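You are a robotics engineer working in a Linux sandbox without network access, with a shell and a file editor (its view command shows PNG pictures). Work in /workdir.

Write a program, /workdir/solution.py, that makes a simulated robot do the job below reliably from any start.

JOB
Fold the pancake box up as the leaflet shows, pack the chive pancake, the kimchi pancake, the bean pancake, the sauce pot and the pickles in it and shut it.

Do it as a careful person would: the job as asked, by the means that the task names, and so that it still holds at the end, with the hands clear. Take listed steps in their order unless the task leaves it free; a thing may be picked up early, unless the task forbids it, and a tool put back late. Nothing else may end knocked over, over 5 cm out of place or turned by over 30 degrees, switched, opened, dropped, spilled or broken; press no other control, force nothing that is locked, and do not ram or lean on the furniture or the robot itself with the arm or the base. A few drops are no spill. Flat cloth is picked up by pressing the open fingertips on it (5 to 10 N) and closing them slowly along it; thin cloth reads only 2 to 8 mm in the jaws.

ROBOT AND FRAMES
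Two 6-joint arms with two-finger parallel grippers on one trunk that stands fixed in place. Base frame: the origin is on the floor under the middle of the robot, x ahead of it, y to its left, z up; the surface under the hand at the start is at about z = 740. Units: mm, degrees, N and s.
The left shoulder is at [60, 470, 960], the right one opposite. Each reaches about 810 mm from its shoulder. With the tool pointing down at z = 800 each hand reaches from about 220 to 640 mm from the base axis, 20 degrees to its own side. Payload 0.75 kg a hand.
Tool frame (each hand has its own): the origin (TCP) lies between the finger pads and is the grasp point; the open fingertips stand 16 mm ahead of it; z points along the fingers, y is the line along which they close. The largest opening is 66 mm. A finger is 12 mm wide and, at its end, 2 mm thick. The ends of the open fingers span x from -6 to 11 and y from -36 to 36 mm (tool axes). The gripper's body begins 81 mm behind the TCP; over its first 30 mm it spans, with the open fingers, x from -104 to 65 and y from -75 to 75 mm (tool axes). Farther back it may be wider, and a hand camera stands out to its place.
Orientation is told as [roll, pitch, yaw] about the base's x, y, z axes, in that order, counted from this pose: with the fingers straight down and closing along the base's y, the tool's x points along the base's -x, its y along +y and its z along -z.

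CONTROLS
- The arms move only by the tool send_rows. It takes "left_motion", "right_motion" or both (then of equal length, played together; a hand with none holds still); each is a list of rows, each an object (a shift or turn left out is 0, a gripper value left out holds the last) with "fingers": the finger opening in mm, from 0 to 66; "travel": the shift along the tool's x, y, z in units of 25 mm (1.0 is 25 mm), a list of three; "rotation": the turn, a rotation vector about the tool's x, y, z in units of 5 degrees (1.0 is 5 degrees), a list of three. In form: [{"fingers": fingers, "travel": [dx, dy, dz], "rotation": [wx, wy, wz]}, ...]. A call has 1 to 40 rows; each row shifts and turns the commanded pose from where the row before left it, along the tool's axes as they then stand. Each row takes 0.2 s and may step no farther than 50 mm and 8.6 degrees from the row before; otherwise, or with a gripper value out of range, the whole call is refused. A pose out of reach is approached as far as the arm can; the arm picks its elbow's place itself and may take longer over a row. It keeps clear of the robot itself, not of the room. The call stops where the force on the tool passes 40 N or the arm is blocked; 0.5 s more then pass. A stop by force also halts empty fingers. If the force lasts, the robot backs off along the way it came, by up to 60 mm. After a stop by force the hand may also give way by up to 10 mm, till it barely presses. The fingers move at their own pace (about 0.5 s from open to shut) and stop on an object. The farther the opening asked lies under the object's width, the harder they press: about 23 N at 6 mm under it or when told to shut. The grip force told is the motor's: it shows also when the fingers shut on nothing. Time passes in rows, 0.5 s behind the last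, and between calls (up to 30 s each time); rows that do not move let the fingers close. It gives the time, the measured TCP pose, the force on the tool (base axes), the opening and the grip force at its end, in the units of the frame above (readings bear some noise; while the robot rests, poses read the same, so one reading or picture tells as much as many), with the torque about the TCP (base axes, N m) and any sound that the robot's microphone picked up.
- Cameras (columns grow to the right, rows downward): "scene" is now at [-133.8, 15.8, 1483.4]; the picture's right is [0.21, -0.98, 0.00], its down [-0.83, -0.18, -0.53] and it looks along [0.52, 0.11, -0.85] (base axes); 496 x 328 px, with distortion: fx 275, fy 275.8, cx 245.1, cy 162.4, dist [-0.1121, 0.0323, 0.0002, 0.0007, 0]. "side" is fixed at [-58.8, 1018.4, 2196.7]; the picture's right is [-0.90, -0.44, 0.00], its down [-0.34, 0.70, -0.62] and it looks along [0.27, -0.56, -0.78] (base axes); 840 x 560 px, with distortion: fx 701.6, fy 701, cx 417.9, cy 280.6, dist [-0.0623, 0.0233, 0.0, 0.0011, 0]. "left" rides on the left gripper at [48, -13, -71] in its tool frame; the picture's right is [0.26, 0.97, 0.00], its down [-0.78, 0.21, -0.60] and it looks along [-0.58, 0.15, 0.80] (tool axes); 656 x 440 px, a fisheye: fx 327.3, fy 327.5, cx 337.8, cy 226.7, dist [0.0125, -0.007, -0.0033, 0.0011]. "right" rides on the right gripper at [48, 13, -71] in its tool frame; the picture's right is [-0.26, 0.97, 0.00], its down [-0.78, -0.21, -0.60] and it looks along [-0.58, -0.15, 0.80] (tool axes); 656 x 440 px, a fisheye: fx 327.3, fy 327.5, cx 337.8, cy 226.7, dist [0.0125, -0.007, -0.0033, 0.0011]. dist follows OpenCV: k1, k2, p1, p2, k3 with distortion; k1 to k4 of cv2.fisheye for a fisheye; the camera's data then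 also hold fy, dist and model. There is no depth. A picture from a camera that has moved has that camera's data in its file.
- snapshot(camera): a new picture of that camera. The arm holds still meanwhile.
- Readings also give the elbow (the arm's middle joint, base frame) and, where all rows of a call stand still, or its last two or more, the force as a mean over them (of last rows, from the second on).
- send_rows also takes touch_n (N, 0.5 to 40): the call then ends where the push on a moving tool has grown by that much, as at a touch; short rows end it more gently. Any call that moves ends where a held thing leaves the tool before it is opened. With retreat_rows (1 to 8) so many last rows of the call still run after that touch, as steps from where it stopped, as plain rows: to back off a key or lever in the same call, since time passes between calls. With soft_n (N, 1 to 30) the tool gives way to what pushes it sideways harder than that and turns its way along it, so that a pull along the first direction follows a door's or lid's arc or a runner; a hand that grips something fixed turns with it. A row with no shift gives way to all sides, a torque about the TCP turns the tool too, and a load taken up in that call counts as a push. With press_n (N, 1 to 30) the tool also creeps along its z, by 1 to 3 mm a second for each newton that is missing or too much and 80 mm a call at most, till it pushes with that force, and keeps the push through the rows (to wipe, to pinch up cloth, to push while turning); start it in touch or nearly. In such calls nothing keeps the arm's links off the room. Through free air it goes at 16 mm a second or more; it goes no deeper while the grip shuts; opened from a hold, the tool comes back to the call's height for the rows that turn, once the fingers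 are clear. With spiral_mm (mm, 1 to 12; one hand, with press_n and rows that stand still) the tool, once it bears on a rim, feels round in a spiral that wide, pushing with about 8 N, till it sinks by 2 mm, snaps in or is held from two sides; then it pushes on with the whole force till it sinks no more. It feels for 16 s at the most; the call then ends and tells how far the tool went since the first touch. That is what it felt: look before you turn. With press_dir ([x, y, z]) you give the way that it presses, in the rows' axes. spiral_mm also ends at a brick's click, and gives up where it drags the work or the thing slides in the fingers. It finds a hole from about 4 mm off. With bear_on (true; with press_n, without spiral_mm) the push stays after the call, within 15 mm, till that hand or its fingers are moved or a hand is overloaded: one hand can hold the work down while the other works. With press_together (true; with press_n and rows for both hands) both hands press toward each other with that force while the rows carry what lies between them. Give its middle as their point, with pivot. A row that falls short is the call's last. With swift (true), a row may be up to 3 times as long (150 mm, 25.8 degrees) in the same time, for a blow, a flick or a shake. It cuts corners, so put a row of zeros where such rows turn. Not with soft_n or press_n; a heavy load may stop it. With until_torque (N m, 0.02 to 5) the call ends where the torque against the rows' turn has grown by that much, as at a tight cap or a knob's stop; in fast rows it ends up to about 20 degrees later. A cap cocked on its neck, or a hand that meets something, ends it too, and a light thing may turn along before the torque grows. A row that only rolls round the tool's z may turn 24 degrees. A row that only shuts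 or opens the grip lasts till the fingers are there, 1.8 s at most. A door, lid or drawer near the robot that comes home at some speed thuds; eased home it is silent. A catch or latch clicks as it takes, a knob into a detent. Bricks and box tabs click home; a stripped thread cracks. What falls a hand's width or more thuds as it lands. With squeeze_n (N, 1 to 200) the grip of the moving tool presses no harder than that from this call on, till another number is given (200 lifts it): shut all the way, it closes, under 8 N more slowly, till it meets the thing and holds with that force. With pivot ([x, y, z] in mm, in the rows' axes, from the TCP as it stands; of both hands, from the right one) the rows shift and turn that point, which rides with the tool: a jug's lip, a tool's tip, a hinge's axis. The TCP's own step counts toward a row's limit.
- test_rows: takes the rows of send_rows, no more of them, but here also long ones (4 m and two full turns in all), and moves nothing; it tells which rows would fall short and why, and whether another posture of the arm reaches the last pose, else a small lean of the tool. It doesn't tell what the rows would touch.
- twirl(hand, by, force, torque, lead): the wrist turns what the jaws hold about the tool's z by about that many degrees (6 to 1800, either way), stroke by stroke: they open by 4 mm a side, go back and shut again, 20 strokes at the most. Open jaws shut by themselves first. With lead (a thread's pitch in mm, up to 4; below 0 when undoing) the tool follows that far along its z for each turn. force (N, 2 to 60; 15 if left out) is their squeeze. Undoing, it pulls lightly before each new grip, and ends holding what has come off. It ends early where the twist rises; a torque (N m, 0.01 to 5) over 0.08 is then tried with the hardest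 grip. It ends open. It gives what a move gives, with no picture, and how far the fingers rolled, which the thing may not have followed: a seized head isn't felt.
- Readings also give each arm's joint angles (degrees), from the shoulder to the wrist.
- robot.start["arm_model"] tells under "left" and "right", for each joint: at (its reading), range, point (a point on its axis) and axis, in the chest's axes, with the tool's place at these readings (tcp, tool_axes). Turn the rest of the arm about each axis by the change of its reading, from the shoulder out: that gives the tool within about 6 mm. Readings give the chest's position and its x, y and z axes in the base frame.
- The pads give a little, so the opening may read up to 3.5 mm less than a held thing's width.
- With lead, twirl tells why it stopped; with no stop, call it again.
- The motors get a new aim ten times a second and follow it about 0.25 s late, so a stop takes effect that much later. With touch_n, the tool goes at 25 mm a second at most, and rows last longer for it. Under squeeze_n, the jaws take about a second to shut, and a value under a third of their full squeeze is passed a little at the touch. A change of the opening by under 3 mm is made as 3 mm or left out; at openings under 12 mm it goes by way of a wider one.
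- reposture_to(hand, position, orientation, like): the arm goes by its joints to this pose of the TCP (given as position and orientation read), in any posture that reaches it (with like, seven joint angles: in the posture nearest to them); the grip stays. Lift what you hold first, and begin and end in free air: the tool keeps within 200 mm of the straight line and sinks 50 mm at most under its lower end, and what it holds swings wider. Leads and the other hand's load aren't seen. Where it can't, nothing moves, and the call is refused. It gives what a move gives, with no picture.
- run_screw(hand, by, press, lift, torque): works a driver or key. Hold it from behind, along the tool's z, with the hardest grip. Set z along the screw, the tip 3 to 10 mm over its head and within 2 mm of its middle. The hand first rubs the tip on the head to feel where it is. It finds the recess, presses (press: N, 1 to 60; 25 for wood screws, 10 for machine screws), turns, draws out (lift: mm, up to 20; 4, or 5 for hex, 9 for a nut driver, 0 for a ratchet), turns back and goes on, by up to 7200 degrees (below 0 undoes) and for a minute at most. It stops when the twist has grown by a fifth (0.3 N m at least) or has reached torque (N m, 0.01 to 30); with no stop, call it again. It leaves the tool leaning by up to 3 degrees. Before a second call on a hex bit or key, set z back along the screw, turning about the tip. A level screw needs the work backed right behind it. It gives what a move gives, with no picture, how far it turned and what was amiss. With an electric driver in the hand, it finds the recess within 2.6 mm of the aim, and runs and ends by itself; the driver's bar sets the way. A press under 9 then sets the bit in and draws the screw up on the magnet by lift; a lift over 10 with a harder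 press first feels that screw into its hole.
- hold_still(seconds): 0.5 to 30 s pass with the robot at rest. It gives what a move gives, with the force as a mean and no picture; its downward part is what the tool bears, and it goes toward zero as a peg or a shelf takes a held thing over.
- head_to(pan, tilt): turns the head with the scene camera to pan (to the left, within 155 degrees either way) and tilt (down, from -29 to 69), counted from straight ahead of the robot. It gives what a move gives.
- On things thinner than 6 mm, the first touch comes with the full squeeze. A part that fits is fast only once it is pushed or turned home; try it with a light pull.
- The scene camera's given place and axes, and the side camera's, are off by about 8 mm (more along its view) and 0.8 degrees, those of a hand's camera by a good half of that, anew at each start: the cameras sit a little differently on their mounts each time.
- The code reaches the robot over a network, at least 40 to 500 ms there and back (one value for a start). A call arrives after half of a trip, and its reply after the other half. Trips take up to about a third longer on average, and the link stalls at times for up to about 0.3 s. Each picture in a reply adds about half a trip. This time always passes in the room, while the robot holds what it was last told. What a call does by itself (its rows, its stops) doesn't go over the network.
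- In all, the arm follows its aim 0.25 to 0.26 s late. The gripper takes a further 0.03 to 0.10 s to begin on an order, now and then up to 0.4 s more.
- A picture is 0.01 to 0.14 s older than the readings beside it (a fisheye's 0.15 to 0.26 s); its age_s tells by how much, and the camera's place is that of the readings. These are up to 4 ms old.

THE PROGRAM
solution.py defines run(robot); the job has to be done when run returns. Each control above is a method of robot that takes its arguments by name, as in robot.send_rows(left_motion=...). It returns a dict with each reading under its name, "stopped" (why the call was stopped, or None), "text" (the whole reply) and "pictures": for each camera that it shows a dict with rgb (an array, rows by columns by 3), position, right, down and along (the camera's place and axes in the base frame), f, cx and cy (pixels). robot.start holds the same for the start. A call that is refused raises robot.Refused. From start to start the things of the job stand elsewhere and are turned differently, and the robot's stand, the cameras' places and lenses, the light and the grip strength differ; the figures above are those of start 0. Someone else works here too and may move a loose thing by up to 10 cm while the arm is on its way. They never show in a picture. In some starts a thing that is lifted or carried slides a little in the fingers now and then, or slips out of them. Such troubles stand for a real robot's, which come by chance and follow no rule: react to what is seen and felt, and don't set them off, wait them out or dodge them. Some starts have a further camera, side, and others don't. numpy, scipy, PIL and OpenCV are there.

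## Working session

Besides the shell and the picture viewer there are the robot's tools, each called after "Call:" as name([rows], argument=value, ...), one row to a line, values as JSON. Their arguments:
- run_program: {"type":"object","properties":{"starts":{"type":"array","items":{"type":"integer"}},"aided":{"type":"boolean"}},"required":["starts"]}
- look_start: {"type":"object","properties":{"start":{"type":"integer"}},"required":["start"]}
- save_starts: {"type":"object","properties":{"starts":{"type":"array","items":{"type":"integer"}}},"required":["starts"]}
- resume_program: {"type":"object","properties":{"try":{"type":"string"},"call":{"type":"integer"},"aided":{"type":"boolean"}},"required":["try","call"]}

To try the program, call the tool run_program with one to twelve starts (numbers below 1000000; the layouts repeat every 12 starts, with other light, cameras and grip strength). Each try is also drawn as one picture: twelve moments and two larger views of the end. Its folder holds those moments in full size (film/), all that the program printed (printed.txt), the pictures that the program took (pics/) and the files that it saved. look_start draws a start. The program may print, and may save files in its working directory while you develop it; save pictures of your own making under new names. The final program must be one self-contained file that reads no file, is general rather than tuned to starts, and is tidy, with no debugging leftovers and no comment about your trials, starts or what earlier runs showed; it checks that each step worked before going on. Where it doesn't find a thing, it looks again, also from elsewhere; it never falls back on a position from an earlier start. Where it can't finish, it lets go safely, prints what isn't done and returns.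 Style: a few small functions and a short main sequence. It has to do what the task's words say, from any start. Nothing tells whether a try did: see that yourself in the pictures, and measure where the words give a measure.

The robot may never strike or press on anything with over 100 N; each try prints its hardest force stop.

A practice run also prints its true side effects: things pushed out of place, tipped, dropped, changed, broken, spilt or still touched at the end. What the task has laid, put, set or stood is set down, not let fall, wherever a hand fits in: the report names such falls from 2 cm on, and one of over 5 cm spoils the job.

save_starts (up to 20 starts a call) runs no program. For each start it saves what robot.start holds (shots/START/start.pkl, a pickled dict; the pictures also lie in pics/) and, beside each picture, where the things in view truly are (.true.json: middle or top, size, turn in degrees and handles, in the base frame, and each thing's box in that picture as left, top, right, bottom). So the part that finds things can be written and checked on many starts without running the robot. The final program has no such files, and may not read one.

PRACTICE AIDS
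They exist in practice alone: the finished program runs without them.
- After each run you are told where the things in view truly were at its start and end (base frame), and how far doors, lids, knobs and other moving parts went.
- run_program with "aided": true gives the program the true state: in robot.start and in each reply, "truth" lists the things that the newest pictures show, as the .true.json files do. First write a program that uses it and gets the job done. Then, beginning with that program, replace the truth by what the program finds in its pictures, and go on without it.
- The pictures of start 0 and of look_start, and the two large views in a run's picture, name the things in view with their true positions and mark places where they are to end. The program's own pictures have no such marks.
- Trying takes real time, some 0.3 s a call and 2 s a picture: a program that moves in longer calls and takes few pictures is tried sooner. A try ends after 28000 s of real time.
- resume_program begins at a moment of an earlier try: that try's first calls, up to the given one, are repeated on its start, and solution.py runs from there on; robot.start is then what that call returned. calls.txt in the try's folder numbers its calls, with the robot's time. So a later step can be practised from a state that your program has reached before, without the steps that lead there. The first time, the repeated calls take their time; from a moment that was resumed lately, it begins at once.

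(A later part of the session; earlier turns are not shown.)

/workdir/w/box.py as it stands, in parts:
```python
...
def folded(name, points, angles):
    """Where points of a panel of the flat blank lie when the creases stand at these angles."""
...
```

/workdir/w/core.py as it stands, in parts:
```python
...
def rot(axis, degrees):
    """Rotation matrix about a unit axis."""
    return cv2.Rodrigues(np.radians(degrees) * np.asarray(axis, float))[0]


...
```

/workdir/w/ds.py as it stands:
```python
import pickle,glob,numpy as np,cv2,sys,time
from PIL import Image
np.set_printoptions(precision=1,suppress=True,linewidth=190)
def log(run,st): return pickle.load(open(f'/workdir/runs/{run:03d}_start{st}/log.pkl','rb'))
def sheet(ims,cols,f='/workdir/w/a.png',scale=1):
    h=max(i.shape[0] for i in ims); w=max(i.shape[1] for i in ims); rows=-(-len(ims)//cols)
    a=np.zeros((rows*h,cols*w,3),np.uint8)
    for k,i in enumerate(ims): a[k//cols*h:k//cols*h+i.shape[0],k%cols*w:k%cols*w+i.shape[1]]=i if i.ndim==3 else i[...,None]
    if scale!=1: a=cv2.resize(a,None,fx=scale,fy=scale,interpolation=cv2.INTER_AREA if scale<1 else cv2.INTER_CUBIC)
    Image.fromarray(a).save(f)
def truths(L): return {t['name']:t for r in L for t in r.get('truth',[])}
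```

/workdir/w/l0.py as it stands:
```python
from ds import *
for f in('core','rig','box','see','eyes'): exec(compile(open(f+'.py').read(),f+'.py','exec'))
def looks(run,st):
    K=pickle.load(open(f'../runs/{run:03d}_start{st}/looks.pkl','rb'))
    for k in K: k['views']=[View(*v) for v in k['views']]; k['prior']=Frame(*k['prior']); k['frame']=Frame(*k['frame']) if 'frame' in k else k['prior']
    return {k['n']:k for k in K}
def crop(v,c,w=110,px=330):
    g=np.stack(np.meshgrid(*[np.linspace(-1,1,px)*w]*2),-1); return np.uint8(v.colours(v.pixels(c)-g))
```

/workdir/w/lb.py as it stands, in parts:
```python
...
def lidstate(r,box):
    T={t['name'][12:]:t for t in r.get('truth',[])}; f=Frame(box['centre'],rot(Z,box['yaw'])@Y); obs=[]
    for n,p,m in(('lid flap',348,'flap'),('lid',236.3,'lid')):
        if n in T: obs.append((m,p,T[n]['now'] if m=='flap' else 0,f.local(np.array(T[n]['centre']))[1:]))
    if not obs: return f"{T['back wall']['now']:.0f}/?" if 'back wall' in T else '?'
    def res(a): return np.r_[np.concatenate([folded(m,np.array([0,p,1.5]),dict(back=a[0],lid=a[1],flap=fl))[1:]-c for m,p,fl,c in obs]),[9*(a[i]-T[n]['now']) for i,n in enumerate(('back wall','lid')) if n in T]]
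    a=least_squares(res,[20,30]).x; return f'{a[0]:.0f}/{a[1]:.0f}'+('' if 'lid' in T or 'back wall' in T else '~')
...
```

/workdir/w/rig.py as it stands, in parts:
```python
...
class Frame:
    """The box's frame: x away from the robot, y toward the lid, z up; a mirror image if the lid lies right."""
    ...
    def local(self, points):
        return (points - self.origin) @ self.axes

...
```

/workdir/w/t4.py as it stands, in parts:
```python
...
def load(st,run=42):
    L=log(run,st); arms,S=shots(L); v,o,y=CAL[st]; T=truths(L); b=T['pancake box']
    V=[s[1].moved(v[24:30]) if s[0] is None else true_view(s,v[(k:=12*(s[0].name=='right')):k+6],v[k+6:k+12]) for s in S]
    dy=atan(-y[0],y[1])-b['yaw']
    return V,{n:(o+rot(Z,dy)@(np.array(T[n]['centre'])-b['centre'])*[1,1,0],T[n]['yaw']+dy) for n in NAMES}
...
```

```bash
cd /workdir/w; cat lF.py; python3 lF.py 45 108,103,101 | cut -c1-900; grep -h -B2 -A1 STOP ../runs/045_*/notes.txt | grep -v "left the tool" | grep -B2 -A1 STOP | cut -c1-150 | head -40; python3 - <<'E'
from ds import *
for r in log(45,103):
    if 'click' in r.get('text',''): print([k for k in r], r.get('heard'))
E
```

```text
from ds import *
run=int(sys.argv[1])
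for s in eval(sys.argv[2]):
    M={}
    for r in log(run,s):
        if 'left_force' in r:
            for h in('left','right'):
                f=np.array(r[h+'_force']); k=r['step']+h[0].upper()
                if np.linalg.norm(f)>max(22,np.linalg.norm(M.get(k,0))): M[k]=f
    print(s,*[f"{k} {','.join('%.0f'%x for x in v)}" for k,v in M.items()],sep='; ')
108; nsideL 2,2,30; nsideR -10,-5,19; fsideL -12,5,28; bfearL -7,7,21; bnearL -7,7,23; fnearR -9,-10,25; fnearL -12,22,10; frontR -3,-1,24; lockL -12,9,36; lockR -0,-2,26
103; nsideR -3,-3,30; fsideR -15,-7,32; bfearR -3,-4,22; bnearR -9,-11,23; fnearL -9,10,24; fnearR -12,-18,13; frontL -3,3,24; lockL -8,10,21; lockR 2,1,29; backR -4,-8,25; fwingR -2,-2,24
101; nsideL 11,-3,29; nsideR -13,-10,19; fsideL -12,6,30; bfearL -5,4,23; bnearL -10,9,23; ffearR -6,-7,21; fnearL -14,25,13; fnearR -10,-9,26; frontR 1,-5,24; lockL 1,-0,30; backL -0,-0,23; fwingL -1,1,24; nwingL -2,1,24
66 look[148] 
72 in e 0,-1,2 P 17,0,-2 F -12,0,2 g66
  STOP 73 stopped in row 7 (left hand): the force on the tool passed its limit at 40 N (the readings
73 lift e 0,0,0 P 0,0,0 F -4,4,2 g66 box 5,0,-2,0
--
161 look[129] near back ear=-18/-30
167 in e 2,3,2 P -17,0,-2 F 11,3,9 g66
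  STOP 168 stopped in row 10 (left hand): the force on the tool passed its limit at 40 N (the reading
168 lift e 0,0,1 P 0,0,0 F 10,-4,-2 g66 box -3,0,1,0
--
462 look[106] near back ear=90/96 far back ear=90/97 near wing=73 box 0,-2,0,0
466 touch e 1,0,-1 P 0,0,0 F 4,-1,2 g52 box 0,-2,0,0
  STOP 467 stopped in row 33 (right hand): the arm was blocked; the commanded pose is now the measure
467 squeeze e 0,0,0 P 0,0,0 F 0,1,-1 g16 box 2,-1,0,2
--
315 look[116] far back ear=90/94 front=52/51
320 up e -4,7,1 P 0,3,0 F -4,-7,1 g28
  STOP 321 stopped in row 26 (right hand): the force on the tool passed its limit at 45 N (the readin
321 over e 0,0,1 P 0,0,0 F -1,-1,7 g32 box 2,4,0,0
  STOP 322 stopped in row 16 (right hand): the force on the tool passed its limit at 40 N (the readin
322 down e 0,0,0 P 0,0,0 F 0,-1,4 g27 box 12,18,2,0
323 shut e 11,19,43 P 0,0,0 F -3,-2,29 g13 box 12,19,1,0
  STOP 324 stopped in row 3 (right hand): the force on the tool passed its limit at 43 N (the reading
331 look[23] near front ear=90/85 far back ear=90/94 front=62/16 box 13,29,1,0
--
291 up e 0,3,2 P 0,3,0 F -4,-7,0 g28
292 over e 1,9,26 P 0,-2,-2 F -12,-9,36 g32
  STOP 293 stopped in row 3 (left hand): the force on the tool passed its limit at 53 N (the readings
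293 down e 0,0,0 P 0,0,0 F -1,-2,4 g30
  STOP 294 stopped in row 28 (left hand): the force on the tool passed its limit at 48 N (the reading
294 shut e 0,0,0 P 0,0,0 F -1,-1,6 g0 box 11,14,1,0
  STOP 295 stopped in row 31 (left hand): the force on the tool passed its limit at 40 N (the reading
303 press e -17,-14,-34 P 0,0,-26 F 1,0,2 g0 box 3,35,-1,0
--
  RESCUE frame
327 up e -3,5,2 P 0,3,0 F -5,-6,1 g28
  STOP 328 stopped in row 25 (left hand): the force on the tool passed its limit at 47 N (the reading
328 over e 0,-1,0 P 0,0,0 F -2,-2,6 g33
  STOP 329 stopped in row 16 (left hand): the force on the tool passed its limit at 46 N (the reading
329 down e 0,0,0 P 0,0,0 F 0,-1,4 g28 box 11,17,2,0
['stopped', 'text', 't', 'left_position', 'left_orientation', 'left_force', 'left_mean force', 'left_moment', 'left_opening', 'left_grip_force', 'left_joint angles', 'left_elbow', 'right_position', 'right_orientation', 'right_force', 'right_mean force', 'right_moment', 'right_opening', 'right_grip_force', 'right_joint angles', 'right_elbow', "left joints allow a turn about the tool's z of", "right joints allow a turn about the tool's z of", 'chest position', 'chest axes', 'head pan, tilt', 'heard', 'truth', 'n', 'step', 'aim', 'q'] click, click
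```

```bash
cd /workdir/w; for s in 108 101 103 110; do awk '/== ffear/,/== fnear/' ../runs/045_start$s/notes.txt | cut -c1-130;  awk '/== bnear/,/== ffear/' ../runs/045_start$s/notes.txt | grep tap; done; python3 - <<'E'
from ds import *
for r in log(45,108):
    if r['step']=='fnear' and 'left_force' in r: print(r['n'],np.round(r['left_force']),np.round(r['right_force']),np.round(r['left_position']),[(t['name'][12:],round(t['now'])) for t in r['truth'] if 'now' in t and ('side' in t['name'] or 'front ear' in t['name'])])
E
```

```text
238 == ffear t=570
240 place 3 0.1
247 look[136] 
252 held e -2,3,-1 P -1,1,0 F -4,-6,3 g0 box -2,3,2,0
256 tap e 6,-15,-1 P 2,0,0 F -12,-22,10 g0 box -1,7,1,0
260 look[134] near front ear=84/83
260 == fnear t=628
234 tap e 0,3,2 P -2,0,0 F 13,7,-2 g0 box -1,3,0,0
211 == ffear t=518
213 place 4 1.4
218 look[96] near front ear=-18/-26
223 held e -2,1,0 P -1,1,0 F -4,-6,2 g0 box -4,5,3,0
227 tap e -3,-9,-2 P 2,0,0 F -10,-15,9 g0 box -4,8,3,0
231 look[50] near front ear=75/74 box -5,3,3,0
  RESCUE frame
236 held e -1,2,1 P -1,1,0 F -2,-5,2 g0 box -1,2,0,0
240 tap e 2,-14,-1 P 2,0,0 F -15,-25,13 g0 box -4,5,0,0
244 look[85] near front ear=84/83 box -2,0,1,0
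244 == fnear t=607 box -2,0,1,0
207 tap e 0,0,2 P -2,0,0 F 13,8,-3 g0 box -1,3,0,0
284 == ffear t=575 box 1,2,1,0
286 place 5 1.2 box 1,2,1,0
293 look[95] near front ear=-17/-12
298 held e -3,0,2 P -1,1,0 F -3,-6,2 g0 box 0,6,2,0
302 tap e -2,-9,3 P 2,0,0 F -12,-18,13 g0 box -2,7,2,0
306 look[102] near front ear=82/81
306 == fnear t=626
280 tap e 0,1,3 P -2,0,0 F 13,7,-3 g0 box -1,4,0,0
252 == ffear t=623
254 place 4 0.6
261 look[144] 
266 held e -3,0,3 P -1,1,0 F -4,-6,1 g0 box 1,3,1,0
270 tap e -8,1,4 P 2,0,0 F -9,-7,7 g0 box -2,3,1,0
274 look[130] near front ear=85/83
274 == fnear t=682
248 tap e -1,4,4 P -2,0,0 F 12,6,-3 g0 box 0,2,0,0
239 [ 8. -6. -0.] [-0.  1. -4.] [370. 133. 924.] [('left side', 87), ('left front ear', 84), ('right front ear', -12)]
240 [-5.  4.  0.] [-2. -2.  1.] [369. 132. 924.] [('right front ear', -12), ('left front ear', 84)]
241 [-4.  4. -0.] [2. 0. 3.] [368. 131. 924.] [('right side', 74), ('right front ear', -12), ('left front ear', 84)]
242 [-4.  4. -1.] [-1. -2.  3.] [368. 131. 924.] [('right side', 74), ('left side', 87), ('right front ear', -12)]
243 [-4.  4. -2.] [-6. -4.  3.] [368. 131. 924.] [('right side', 74), ('left side', 87), ('right front ear', -12)]
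244 [-4.  4. -2.] [-5. -5.  2.] [368. 131. 924.] [('right side', 74), ('left side', 87), ('right front ear', -12)]
245 [-4.  4.  0.] [-3. -2.  1.] [368. 131. 924.] [('right side', 74), ('left side', 87), ('right front ear', -12)]
246 [-4.  4. -0.] [-2. -2. 20.] [368. 131. 924.] [('right side', 74), ('left side', 87), ('right front ear', -12)]
248 [-4.  4. -1.] [5. 6. 7.] [368. 131. 924.] [('right side', 74), ('left side', 87), ('right front ear', -12)]
249 [ 2. -1.  2.] [6. 6. 7.] [259. 109. 826.] [('right front ear', -12), ('right side', 74), ('left side', 87)]
250 [-2.  4. 12.] [6. 5. 8.] [256. 108. 781.] [('right front ear', -12), ('right side', 70), ('left side', 87)]
251 [-4.  6.  3.] [1. 1. 9.] [324.  62. 781.] [('right front ear', 144), ('right side', 78), ('left front ear', 84)]
252 [-4.  6.  3.] [1. 2. 9.] [324.  62. 781.] [('right front ear', 144), ('right side', 78), ('left front ear', 84)]
253 [ 7. -6. -4.] [-0.  2. 10.] [329. 107. 782.] [('right front ear', 83), ('right side', 78), ('left front ear', 84)]
254 [ 8. -6. -4.] [ -9. -10.  25.] [329. 107. 782.] [('right front ear', 83), ('right side', 78), ('left front ear', 84)]
255 [-6. 21.  8.] [-7. -8. 25.] [280.  93. 783.] [('right front ear', 83), ('right side', 78), ('left side', 87)]
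256 [-12.  22.  10.] [-3. -9. 24.] [293.  92. 784.] [('right front ear', 83), ('right side', 92), ('left side', 87)]
257 [ 7.  6. -2.] [ -8. -11.  24.] [278.  92. 782.] [('right front ear', 83), ('right side', 75), ('left side', 87)]
258 [-1. -1. -4.] [-7. -9. 23.] [262.  76. 862.] [('right side', 74), ('right front ear', 83), ('left side', 87)]
259 [-2.  0. -3.] [-6. -8. 22.] [369. 131. 924.] [('right side', 74), ('right front ear', 83), ('left side', 87)]
```

```bash
cd /workdir/w; cat > lh.py <<'E'
from ds import *
# lh.py run starts name [thr]: history of a hinge (near/far names)
for s in eval('np.r_['+sys.argv[2]+']'):
  L=log(int(sys.argv[1]),s); N={int(l.split()[0]):l.split()[1][:5] for l in open(f'../runs/{int(sys.argv[1]):03d}_start{s}/notes.txt') if l[0].isdigit() and '==' not in l}
  for name in sys.argv[3].split(','):
    sense=s%12 in(7,10); n=name.replace('far','right' if sense else 'left').replace('near','left' if sense else 'right'); last=0; o=[]; st=None
    for r in L:
        for t in r.get('truth',[]):
            if t['name'][12:]==n and abs(t['now']-last)>float(sys.argv[4] if len(sys.argv)>4 else 3):
                last=t['now']; o.append((f"|{r['step']}:" if r['step']!=st else '')+f"{last:.0f}"+(f"({N[r['n']]})" if r['n'] in N else '')); st=r['step']
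    print(s,name,*o)
E
python3 lh.py 45 108,104,101,103,110,106 "near side,far side" 2
```

```text
108 near side |nside:31(slip) 11 140(arc) 143 146(held) 86 |bnear:76 73 |fnear:70 78 92(tap) 75 |lock:86
108 far side |fside:32(slip) 10 139(arc) 143 145 87 |bfear:75 |ffear:92(tap) 87 |lock:84(up) 88 90(over) 87 90(over) 87
104 near side |nside:34(slip) 12 77(arc) 53 42 144(arc) 149 155(held) 91 |bnear:80 |fnear:88 92 |front:67 73(place) |lock:90
104 far side |fside:28(slip) 8 140(arc) 143 146 148 158(held) 93 |bfear:86 82 |ffear:92(tap)
101 near side |nside:31(slip) 11 144(arc) 147 153(held) 90 |bnear:80 |fnear:83 92(tap) 80 92(tap) 80 |lock:90
101 far side |fside:31(slip) 9 141(arc) 145 148 158(held) 92 |bfear:83 |ffear:81 92(tap)
103 near side |nside:34(slip) 10 140(arc) 143 146(held) 86 |bnear:79 77 73 |fnear:77 92(tap) 86 |front:83 |lock:89
103 far side |fside:34(slip) 13 140(arc) 144 146 150(held) 88 |bfear:83 76 |ffear:79 92(tap) 88 |lock:86(up) 90(over)
110 near side |nside:34(slip) 14 143(arc) 146 150(held) 89 |bnear:76 |fnear:92(tap) 89 |front:86 |lock:90
110 far side |fside:36(slip) 12 140(arc) 144 147 156(held) 91 |bfear:84 81 |ffear:92(tap)
106 near side |nside:4(slip) 47(slip) 22 80(arc) 54 43 144(arc) 148 152(held) 89 |bnear:82 79 |fnear:72 76 82 92(tap) 89
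106 far side |fside:34(slip) 12 141(arc) 144 146 152(held) 89 |bfear:81 78 |ffear:92(tap) 90
```

```bash
cd /workdir/w; python3 lb.py 45 103,110,101 back,fwing,nwing,flap; python3 lb.py 44 0, back,fwing,nwing,flap;  python3 lh.py 45 108,101,103,110,106 "front wall" 1 | cut -c1-150; cat s2.py | tail -60
```

```text
103; place -0/-0; look[ ?; in 0/-0; lift ?; rel -7/14~; in 0/4; lift 14/29~; rel -4/12~; in 0/4; lift 13/31~; rel -5/15~; up 74/36; look[ 30/?; grip 31/?; twist 31/14; look[ 29/?; touch 24/21~; squee 32/11; look[ 29/?; touch 27/19~; squee 33/12; look[ 31/?; grip ?; twist 24/19; look[ 25/?; touch 16/21~; squee 30/2; look[ 29/?; touch 20/17~; squee 22/12; look[ 26/?; grip 27/10~; twist 6/11; look[ ?
110; place -0/-0; look[ ?; in 0/-0; lift 10/31~; rel -3/11~; up 69/41; look[ 29/?; grip ?; twist 28/20; look[ 27/?; touch 24/22~; squee 29/15; look[ 27/?; grip ?; twist 25/18; look[ 27/?; touch 25/16~; squee 28/12; look[ 26/?; touch 24/20~; squee 30/9; look[ 27/?; touch 24/20~; squee 29/9; look[ 27/?; touch 26/19~; squee 32/7; look[ 28/?; look[ ?; grip 25/18~; twist 1/23; look[ ?
101; place -0/-0; look[ ?; in 0/-0; lift 10/31~; rel -3/11~; up 67/44; look[ ?; grip ?; twist 28/19; look[ 27/?; touch 24/23~; squee 31/14; look[ 28/?; touch 28/21~; squee 29/17; look[ 28/?; touch 27/21~; squee 28/17; look[ 27/?; grip ?; twist 25/21; look[ 27/?; touch 26/20~; squee 29/15; look[ 28/?; touch 24/23~; squee 31/14; look[ 28/?; touch 25/24~; squee 28/16; look[ 28/?; touch 26/20~; squee 32/10; look[ 28/?; touch 27/21~; squee 34/9; TROUB 28/?
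0; place -0/-0; look ?; in -0/-0; lift 10/31~; rel -4/11~; look -4/11~; up 69/41; look 29/?; grip ?; look ?
108 front wall |front:1(slip) 26(slip) 10 90(up) 47 |lock:90(up) 93(over) 91(shut) 73 61 53 48(press) 49 37 33(drag) 41 52(up) 54(over) 56(down) 50(sh
101 front wall |front:2(slip) 27(slip) 10 89(up) 46 |lock:88(up) 90(shut) |fwing:51
103 front wall |front:26(slip) 10 88(up) 45 |lock:87(up) 89(over)
110 front wall |front:1(up) 33(slip) 14 15(in) 39(slip) 17 40(slip) 19 90(up) 47 |lock:89(up)
106 front wall |front:2(slip) 30(slip) 12 88(up) 45 |lock:90(up) 88(over) 51 47(over) 40(shut) 37 0 16 5(down) 15(shut) 14 15 7(down) 15(shut) 9(down)
            else: g.travel(arm, p.above(15), 250 if arm is g.back else 100)
        g.play({arm: g.line(arm, [p, p.pushing(-8 * Z)], 4) for arm, p in spots.items()})
        plans = {arm: [] for arm in spots}
        for s in np.linspace(0, 1, int(np.linalg.norm(shift) / 6 + abs(turn)) + 2):
            g.frame = Frame(start.origin + s * shift, rot(Z, s * turn) @ start.axes[:, 1])
            for arm, p in spots.items():
                plans[arm].append((arm.inverse(*g.frame.world_pose(p), arm.aim), 0, -8 * Z))
        g.play(plans, wait=3); g.say('drag', g.back); g.say('drag', g.front)
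    g.look()


def flap(g):
    place(g, 395, 0, 2)
    g.travel(g.back, pose([-50, 250, 260], upright(0), 66), 260)
    hold(g, g.front, (0, 0), 25, 50)
    squeeze(g, 'near wing', -1); g.need('nearlidwing', 80)
    twist(g, 'flap', (-60, -30, 0), (0, 20, 60), 115, 20)
    g.travel(g.back, pose([-50, 250, 260], upright(0), 66), 260); see(g); g.say('end', None, 'lidflap', 'lid', 'backwall', 'farlidwing', 'nearlidwing')


def on_lid(a):
    angles = {'back': min(a - 6, 93), 'lid': max(6, a - 93)}
    at = folded('lid', np.array([-40, 295, -2]), angles)
    return pose(at, lean(-X, 10) @ lean(Y, np.interp(a, [40, 150], [50, 45])) @ upright(0), np.interp(a, [150, 163], [66, 0]), Y)


def lid_down(g):
    arm = g.back; N = ('lid', 'backwall', 'lidflap', 'farlidwing', 'nearlidwing'); g.look(); see(g)
    p = pose([0, -94, 54], tilted(-1, -5, 45, 20), 0)
    g.travel(g.front, p.moved(8 * Z)); g.settle(g.front); g.go(g.front, p.pushing(-10 * Z), step=3)
    first = g.angles['back'] + g.angles['lid'] - 7
    g.travel(arm, on_lid(first).moved(50 * Y), 250)
    g.go(arm, *[on_lid(a) for a in np.linspace(first, 100, 12)], step=10); g.snap('side'); g.say('half', arm, *N)
    for a in (110, 120, 130, 140): g.go(arm, on_lid(a), step=5); g.say(f'at{a}', arm, *N)
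    g.go(g.front, p.moved(10 * Z), p.moved(20 * Z - 45 * Y))
    g.go(arm, *[on_lid(a).pushing(-3 * Z) for a in np.linspace(145, 163, 4)], step=5); g.snap('scene'); g.say('low', arm, *N)


def fork(lid, flap, more=0):
    angles = {'back': 90, 'lid': lid, 'flap': flap}
    upper, lower = folded('lid', np.array([35, 298, 0]), angles), folded('flap', np.array([35, 350, 0]), angles)
    return pose(upper + Z, lean(-X, 0) @ lean(-Y, atan(*(upper - lower)[:0:-1])) @ upright(0), np.linalg.norm(upper - lower) + more, Y)


def tuck(g):
    arm = g.front; N = ('lid', 'backwall', 'lidflap', 'farlidwing', 'nearlidwing'); g.look()
    p = fork(73, 58, 4)
    g.go(arm, p.moved(15 * Z - 70 * Y), p.moved(15 * Z), p, step=8); g.snap('side'); g.say('fork', arm, *N)
    stop = pose([0, 100, 36], g.aimed(g.back).axes, 0)
    g.go(g.back, g.aimed(g.back).above(110), stop.moved(25 * Y + 60 * Z), stop.moved(25 * Y), stop.pushing(-2 * Y), step=10); g.say('stop', g.back, *N)
    work(g, arm, *[fork(73, a, -2).pushing((a - 55) / 8 * Y) for a in (60, 75, 90, 104)], wait=3); g.snap('scene'); g.say('push', arm, *N)
    work(g, arm, *[fork(a, b, -2).pushing([0, 5, -2]) for a, b in ((77, 102), (81, 97))], step=2); g.snap('scene'); g.say('in', arm, *N)
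    work(g, arm, fork(82, 20).pushing(-3 * Z)); g.snap(arm); g.say('away', arm, *N)
    work(g, arm, fork(90, 0).pushing(-5 * Z)); g.say('press', arm, *N)
    work(g, arm, fork(90, 0).pushing(-15 * Z), wait=10); g.say('press', arm, *N)
    g.play({a: g.line(a, [g.aimed(a).above(80).moved(20 * Y)], 10) for a in g.arms})
    park(g, arm); park(g, g.back); g.snap(arm); g.snap('side'); g.snap(g.back); g.say('end', arm, *N)


STEPS = [warm, near_side, far_side, back_ears, front_ears, front_up, front_over, front_roll, front_press, ears_more, back_up, wings, flap, lid_down, tuck]
```

```bash
cd /workdir/w; sed -n '/^def back_up/,/^def wings/p' s2.py | head -50; ls ../runs | tr '\n' ' ' | cut -c1-1500; python3 - <<'E'
from lb import *
for run in (32,36,38,40):
    import glob
    f=glob.glob(f'../runs/{run:03d}_start*/log.pkl')
    if not f: continue
    L=pickle.load(open(f[0],'rb')); box=None; o=[]
    for r in L:
        box=next((t for t in r.get('truth',[]) if t['name']=='pancake box'),box)
        if box:
            s=lidstate(r,box)
            if s!='?' and (not o or o[-1]!=s): o.append(s)
    print(run,*o)
E
```

```text
def back_up(g):
    arm = g.back; N = ('backwall', 'lid', 'lidflap'); L = 271.5; g.look()
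    axes = upright(0)
    pry(g, arm, np.array([0, 96.5, 0]), Y, L, axes, 1.2, 36, *N, push=7)
    def arc(a, f):
        return pose([0, 96.5 + (L - 24) * cos(a), 2 + (L - 24) * sin(a)], lean(Y, np.interp(a, [40, 95], [48, 36])) @ axes, 66, Y)
    work(g, arm, arc(1, 0).moved(30 * Y), arc(1, 0), step=8)
    work(g, arm, *[arc(a, 0) for a in np.linspace(3, 103, 14)], step=14, wait=15); g.snap('scene'); g.say('up', arm, *N)
    work(g, arm, *[arc(a, 0) for a in np.linspace(95, 38, 8)], step=14)
    p = g.aimed(arm); g.go(arm, p.moved(-50 * p.axes[:, 2])); g.snap('scene'); g.say('rel', arm, *N); g.need('backwall', 30)
    g.angles['back'] = 47


def see(g):
    if type(g.robot).__name__ != 'Mock':
        g.angles.update(back=min(g.truth['backwall']['now'], 35), lid=min(g.truth['lid']['now'], 7))
    else: g.angles.update(back=35, lid=7)
    print('   lid at', g.angles.get('back'), g.angles.get('lid'))


def jaws(g, name, along, beta, flip, roll, spot, gap, finger=False, sink=0):
    _, out, crease, _ = PANELS[name]; axis = np.cross(out, Z)
    y = rot(axis, roll) @ Z; z = rot(y, beta) @ rot(axis, roll) @ -out
    at = (crease + spot[0]) * out + along * abs(axis) + (1.5 + spot[1]) * Z - finger * gap / 2 * y
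    points = folded('lid', np.array([at, at + flip * np.cross(y, z), at + flip * y, at + z]), {**g.angles, 'back': g.angles['back'] - sink})
    return pose(points[0], (points[1:] - points[0]).T, gap)


def backed(p, d):
    return p.moved(-d * p.axes[:, 2])


def choose(g, arm, path, *ranges):
    hands = swept(g.frame, g.other(arm), [g.aimed(g.other(arm))])
    score = lambda *v: slack(g.frame, arm, path(*v), hands)
    v = max((best(score, *ranges, (f, f, f), tries=60) for f in (-1, 1)), key=lambda v: score(*v)); print('   ear', f0(v), round(score(*v)))
    return path(*v)


def twist(g, name, alongs, betas, most, sink=0):
    arm = g.back; n = name.replace(' ', 'lid').replace('flap', 'lidflap'); g.look(); see(g)
    def path(*v):
        def grip(a, gap=0):
            return jaws(g, name, *v, a, (27 - sink / 2) * np.array([cos(a), sin(a)]), gap, sink=sink * np.clip((a - 55) / (most - 55), 0, 1))
        return [backed(grip(0, 60), 50), grip(0, 60)] + [grip(a) for a in np.linspace(0, most, 8)] + [grip(a) for a in np.linspace(most, most - 56, 4)[1:]] + [grip(most - 56, 24), backed(grip(most - 56, 24), 45)]
    p = choose(g, arm, path, alongs, betas)
    g.travel(arm, p[0], 290); g.go(arm, p[1]); g.settle(arm)
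    g.go(arm, p[2], wait=4); g.say('grip', arm, n, 'lid', 'backwall')
    if arm.opening < 1 and type(g.robot).__name__ != 'Mock': raise StopIteration
    g.go(arm, *p[3:10], wait=5); g.snap(arm); g.say('twist', arm, n, 'lid', 'backwall')
002_start0 003_start0 004_start0 005_start0 005_start6 005_start7 006_start6 007_start6 008_start0 009_start0 010_start0 011_start0 012_start7 013_start7 014_start7 015_start7 016_start7 017_start7 018_start7 019_start7 020_start7 021_start7 022_start7 023_start7 024_start7 025_start7 026_start7 027_start7 028_start7 029_start7 030_start7 031_start7 032_start7 033_start7 034_start7 035_start7 036_start7 037_start7 038_start7 039_start7 040_start7 042_start12 042_start13 042_start14 042_start15 042_start16 042_start17 042_start18 042_start19 042_start20 042_start21 042_start22 042_start23 043_start0 044_start0 045_start101 045_start103 045_start104 045_start106 045_start108 045_start110 
32 -0/-0 -0/? 0/? -0/0 0/? -6/8~ 0/0 0/-0 0/? -0/4 0/5 85/22 86/21 86/20 35/8 28/16~ 35/? 28/16~ 42/6 49/-9 52/-7 31/-3 17/15~ 31/? 31/-3 17/15~ 31/-3 17/15~ 31/? 17/15~ 31/-3 25/-3 25/-2 12/14~ 24/?
36 27/6~ 26/7 27/6~ 26/7 52/63 59/64 61/63 58/64 58/63 59/63 59/64 59/63 55/61 43/41 42/41 42/42 38/41 36/40 31/36
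38 26/7 27/6~ 26/7 27/6~ 21/7 84/17 91/18 91/28 91/37 93/42 91/38 91/54 91/53 91/41 91/37 87/49 87/57 87/58 81/51 82/49 62/36 48/31
40 26/13~ 30/7 30/? 29/? 29/6 30/5 31/2 29/5 29/? 29/5 8/7 21/7 20/7 17/11~ 22/5~ 18/7 83/18 90/18 90/28 91/37 91/48 91/69 91/75 91/74 88/75 88/84 87/86 88/94 88/95
```

```bash
cd /workdir/w; python3 lh.py 45 101,103,110 "far lid wing,near lid wing,lid flap" 2; for s in 101 110; do awk '/== back/,/== nwing/' ../runs/045_start$s/notes.txt | grep -E "touch|squee|look|STOP" | sed -E 's/ P 0,0,0 F [-0-9,]+//; s/(far|near) (back|front) ear=[0-9\/]+ //g' | cut -c1-70 | tr '\n' ';'; echo; done
```

```text
101 far lid wing |fwing:128(twist) 73 69 72(touch) 166 79 170 82 170 101
101 near lid wing |nwing:128(twist) 74 69 72(touch) 163 76 124 162 79 165 79 82(touch) 166 161(squee) 79 164 160(squee) 79
101 lid flap |back:2(slip) |fwing:-6 -1 -10 -1 -11 -1 |nwing:-8 -1 -9 -0 -9 -1 -9(squee) -0 -6 -1
103 far lid wing |fwing:129(twist) 73 69 73(touch) 160 75 78(touch) 121 171 102
103 near lid wing |nwing:127(twist) 74 68 52(touch) 68 56 147 86
103 lid flap |fwing:-2 -15 -4 |nwing:2(touch) -10 -1 |flap:1(grip) 116(twist) 60
110 far lid wing |fwing:127(twist) 74 68 71(touch) 170 100
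110 near lid wing |nwing:128(twist) 74 69 72(touch) 168 79 155 79 166 80 170(squee) 92
110 lid flap |back:2(slip) |fwing:-8 -0 |nwing:-6 0 -6 -1 -8(squee) -1 |flap:114(twist) 58
334 look[120] front=88/51 far wing=69;339 touch e -1,-1,0 g54;341 squeeze e 1,1,0 g20 box -2,-1,1,0;346 look[115] front=88/51 far wing=83 box -1,-2,1,0;353 touch e -2,-2,0 g50 box -1,-2,1,0;355 squeeze e 3,5,0 g20 box -2,-2,1,0;360 look[120] front=88/51 far wing=82 box -1,-2,0,0;366 touch e 0,0,-1 g51 box -1,-2,0,0;368 squeeze e 4,7,-2 g20;373 look[118] front=88/51 far wing=102;385 look[127] front=88/51 near wing=70 box -1,-2,0,0;390 touch e 0,1,-1 g54 box -1,-2,0,0;392 squeeze e 0,2,-1 g22 box 0,-2,0,0;397 look[129] front=88/51 near wing=76;404 touch e -1,0,-1 g53;  STOP 405 stopped in row 11 (right hand): the held thing left the too;407 squeeze e 3,3,3 g22;413 look[132] front=88/51 near wing=80;418 touch e -2,-2,-1 g51;420 squeeze e 0,2,0 g22 box 1,-3,1,2;425 look[132] front=88/51 near wing=79 box -1,-2,1,0;429 touch e 0,0,0 g50 box -1,-2,1,0;  STOP 430 stopped in row 24 (right hand): the held thing left the too;431 squeeze e 2,3,3 g22 box 0,-2,0,2;437 look[132] front=88/51 near wing=79 box -1,-2,1,0;444 touch e -2,-1,-1 g51 box -1,-2,1,0;  STOP 445 stopped in row 26 (right hand): the held thing left the too;446 squeeze e 2,2,3 g23 box 1,-2,1,2;452 look[133] front=88/51 near wing=79;
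384 look[127] far wing=69;388 touch e -1,0,-1 g54;390 squeeze e 3,5,0 g20;395 look[110] back=21/27 far wing=91 box -1,2,0,0;406 look[111] back=20/27 near wing=67;413 touch e -1,1,-2 g52;415 squeeze e -3,3,-2 g21;420 look[123] back=21/26 near wing=78;427 touch e -3,-1,-1 g51;429 squeeze e 0,1,-1 g23;434 look[119] back=21/27 near wing=78;441 touch e -2,0,-1 g50;443 squeeze e -2,3,-2 g22;448 look[98] near wing=81;453 touch e -1,0,-1 g50;  STOP 454 stopped in row 32 (right hand): the arm was blocked; the co;454 squeeze e -1,0,0 g18 box 1,0,0,2;461 look[113] back=22/28 near wing=89;
```

```bash
cd /workdir/w
python3 - <<'E'
from ds import *
for s in (103,110,108,101,104,106):
    L=log(45,s); N={int(l.split()[0]):l.split()[1] for l in open(f'../runs/045_start{s}/notes.txt') if l[0].isdigit() and '==' not in l}; o=[]
    for r in L:
        if r['step'] in('clear','chive','kimchi','bean') and N.get(r['n']) in('grip','carried','set'):
            h=min(('left','right'),key=lambda h:r[h+'_opening']); o.append((f"| {r['step']} " if N[r['n']]=='grip' else '')+f"{r[h+'_opening']:.0f}/{r[h+'_grip_force']:.0f}")
    print(s,*o)
E
ls ../runs/045_start110; cat ../runs/045_start110/printed.txt | head; awk '/== flap/,0' ../runs/045_start110/notes.txt | cut -c1-110 | head -50
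```

```text
103 | clear 43/4 43/4 43/4 48/4 48/4 | clear 49/3 49/2 49/3 | chive 44/2 44/2 44/2 | kimchi 45/4 44/3 44/3 | bean 50/2 50/2 50/2
110 | clear 46/5 46/4 46/5 0/0 | chive 43/4 43/4 43/4 | kimchi 44/2 44/2 45/2 46/11 | bean 49/4 49/3 49/3 48/4 | bean 49/2 49/2 49/3 47/4 48/4
108 | clear 48/4 48/5 48/4 | clear 47/4 47/4 47/5
101 | clear 48/6 48/6 48/6
104
106 | clear 44/2 44/2 44/2 | clear 43/3 43/4 43/3
calls.txt
ck_back.pkl
ck_bfear.pkl
ck_bnear.pkl
ck_chive.pkl
ck_clear.pkl
ck_ffear.pkl
ck_flap.pkl
ck_fnear.pkl
ck_front.pkl
ck_fside.pkl
ck_fwing.pkl
ck_kimchi.pkl
ck_lock.pkl
ck_nside.pkl
ck_nwing.pkl
ck_start.pkl
film
film.png
log.pkl
looks.pkl
notes.txt
pics
printed.txt
solution.py
bean TROUBLE the bean pancake does not get into the box
484 == flap t=1410
489 look[223] 
492 locate chive pancake (array([-0.7,  3.3,  0. ]), np.float64(1.8))
498 down 8 e 0,0,-1 P 0,0,0 F 0,0,2 g66
499 grip e -2,-1,-2 P 0,0,0 F -2,1,2 g0
499 carried False e -2,-1,-2 P 0,0,0 F -2,1,2 g0
505 locate chive pancake None
517 locate chive pancake (array([-1.2,  4.6,  0. ]), np.float64(1.3))
522 look[234] 
525 locate chive pancake (array([-0.5,  0.1,  0. ]), np.float64(2.0))
531 down 8 e -1,0,0 P 0,0,0 F 2,-1,4 g66
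532 grip e -3,1,-2 P 0,0,0 F -1,1,2 g43
536 carried True e -1,0,-2 P 0,0,0 F 1,1,1 g43
542 set e -2,0,0 P 0,0,0 F -2,-2,2 g43
547 locate chive pancake (array([-1.5, -0.1,  0. ]), np.float64(2.2))
547 == chive t=1562
552 look[240] 
555 locate kimchi pancake (array([-1.3,  1.8,  0. ]), np.float64(1.4))
561 down 0 e 0,0,0 P 0,0,0 F -1,0,3 g66
562 grip e 0,0,0 P 0,0,0 F -3,0,3 g44
565 carried True e -2,0,1 P 0,0,0 F 0,0,2 g44
571 set e 1,-1,1 P 0,0,0 F 1,1,4 g45
576 locate kimchi pancake (array([ 1.3, -0.4,  0. ]), np.float64(1.3))
576 == kimchi t=1622
581 look[224] 
584 locate bean pancake (array([ 0.5, -0.5,  0. ]), np.float64(2.0))
590 down 0 e -3,0,0 P 0,0,0 F 1,0,2 g66
591 grip e -4,0,-3 P 0,0,0 F -3,-1,2 g46
591 carried False e -4,0,-3 P 0,0,0 F -3,-1,2 g46
597 locate bean pancake (array([ 0., -1.,  0.]), np.float64(2.0))
602 look[229] 
605 locate bean pancake (array([-0.5,  0. ,  0. ]), np.float64(3.0))
611 down 0 e -2,-1,-2 P 0,0,0 F -3,-1,3 g66
612 grip e -3,0,-4 P 0,0,0 F 3,1,2 g49
615 carried True e -3,0,-4 P 0,0,0 F -7,-1,1 g49
621 set e 1,0,0 P 0,0,0 F -1,0,1 g49
626 locate bean pancake (array([ 4., -1.,  0.]), np.float64(3.0))
631 look[235] 
634 locate bean pancake (array([-0.2, -0.6,  0. ]), np.float64(1.8))
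640 down 0 e 1,2,0 P 0,0,0 F 2,1,2 g66
641 grip e 0,2,-1 P 0,0,0 F -6,-2,3 g48
641 carried False e 0,2,-1 P 0,0,0 F -6,-2,3 g48
647 locate bean pancake (array([ 1.7, -2.4,  0. ]), np.float64(2.0))
652 look[225] 
655 locate bean pancake (array([ 0.5, -0.5,  0. ]), np.float64(1.4))
661 down 0 e 2,1,1 P 0,0,0 F 0,-1,2 g66
662 grip e 0,2,-2 P 0,0,0 F -2,0,2 g49
665 carried True e 2,2,1 P 0,0,0 F 1,0,2 g49
671 set e -3,-2,-1 P 0,0,0 F 1,1,2 g49
676 locate bean pancake (array([-3.5,  2. ,  0. ]), np.float64(2.0))
```

```bash
cd /workdir/w; python3 - <<'E'
from ds import *
for s in (103,110):
    L=log(45,s); N={int(l.split()[0]):l.split()[1] for l in open(f'../runs/045_start{s}/notes.txt') if l[0].isdigit() and '==' not in l}; o=[]
    for r in L:
        if r['step'] in('chive','kimchi','bean') and 'left_opening' in r and r['n']<660:
            h=min(('left','right'),key=lambda h:r[h+'_opening'])
            if r[h+'_opening']<64 and (N.get(r['n']) or r[h+'_opening']>54): o.append((f"| {r['step']} " if N.get(r['n'])=='grip' else '')+f"{r[h+'_opening']:.1f}/{r[h+'_grip_force']:.1f}")
    print(s,*o)
import json
for i in (0,3,7,10):
    print([(t['name'][:5],t['size']) for t in json.load(open(f'/workdir/shots/{i}/pics/000_scene.true.json'))['things'] if 'pancake box' not in t['name'] and 'size' in t][:6])
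E
```

```text
103 | chive 44.1/2.0 44.1/2.3 44.1/2.5 56.3/0.0 56.3/0.1 56.3/0.1 | kimchi 44.7/3.5 44.4/2.7 44.4/3.1 56.3/0.1 56.3/0.1 56.3/0.1 | bean 49.9/2.3 49.6/2.0 49.6/2.3 61.5/0.0 61.8/0.0 61.8/0.1
110 0.0/0.1 | chive 43.2/3.7 43.2/3.6 43.2/3.5 56.3/0.2 56.3/0.1 56.3/0.1 | kimchi 44.4/2.4 44.4/2.2 44.7/2.3 55.4/0.1 55.4/0.1 55.4/0.1 45.8/10.7 | bean 48.7/3.5 48.7/2.8 48.7/2.7 61.5/0.0 61.5/0.0 61.5/0.0 47.8/3.5
[('chive', [100.0, 50.0, 17.0]), ('kimch', [100.0, 50.0, 17.0]), ('bean ', [56.0, 56.0, 17.0]), ('sauce', [51.0, 51.0, 25.0]), ('pickl', [51.0, 51.0, 25.0])]
[('chive', [100.0, 50.0, 17.0]), ('kimch', [100.0, 50.0, 17.0]), ('bean ', [56.0, 56.0, 17.0]), ('sauce', [51.0, 51.0, 25.0]), ('pickl', [51.0, 51.0, 25.0])]
[('chive', [100.0, 50.0, 17.0]), ('kimch', [100.0, 50.0, 17.0]), ('bean ', [56.0, 56.0, 17.0]), ('sauce', [51.0, 51.0, 25.0]), ('pickl', [51.0, 51.0, 25.0])]
[('chive', [100.0, 50.0, 17.0]), ('kimch', [100.0, 50.0, 17.0]), ('bean ', [56.0, 56.0, 17.0]), ('sauce', [51.0, 51.0, 25.0]), ('pickl', [51.0, 51.0, 25.0])]
```

```bash
cd /workdir/w; python3 - <<'E'
from lb import *
for run,s in((45,110),(45,103)):
  box=None; c=0
  for r in log(run,s):
    T={t['name'][12:]:t for t in r.get('truth',[])}; box=T.get('',box) if T.get('',{}).get('name')=='pancake box' else next((t for t in r.get('truth',[]) if t['name']=='pancake box'),box)
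    if 'lid' in T and 'back wall' in T and r['step'] in('back','fwing','nwing') and (c:=c+1)%5==0:
        f=Frame(box['centre'],rot(Z,box['yaw'])@Y); A=dict(back=T['back wall']['now'],lid=T['lid']['now']); o=[r['n'],r['step'],A]
        for n,m in(('lid','lid'),('lid flap','flap'),('left lid wing','lid'),('right lid wing','lid')):
            if n in T:
                A2={**A,'flap':T[n]['now']}; O,*E=folded(m,np.array([0*Z,X,Y,Z]),A2); o+=[n,(E-O)@(f.local(np.array(T[n]['centre']))-O)]
        print(*o)
print(T.get('lid flap'),box)
E
```

```text
{'name': 'pancake box lid flap', 'centre': [402.0, 311.0, 852.0], 'handles': [[402.0, 312.0, 864.0]], 'moves': 'turns', 'axis': [1.0, -0.02, 0.0], 'pivot': [402.0, 310.0, 832.0], 'now': 60.8, 'shut_open': [90.0, 0.0]} {'name': 'pancake box', 'centre': [397.0, 2.0, 741.0], 'size': [203.0, 193.0, 3.0], 'yaw': -1.0, 'tilt': 0, 'foot_top_z': [740.0, 743.0]}
```

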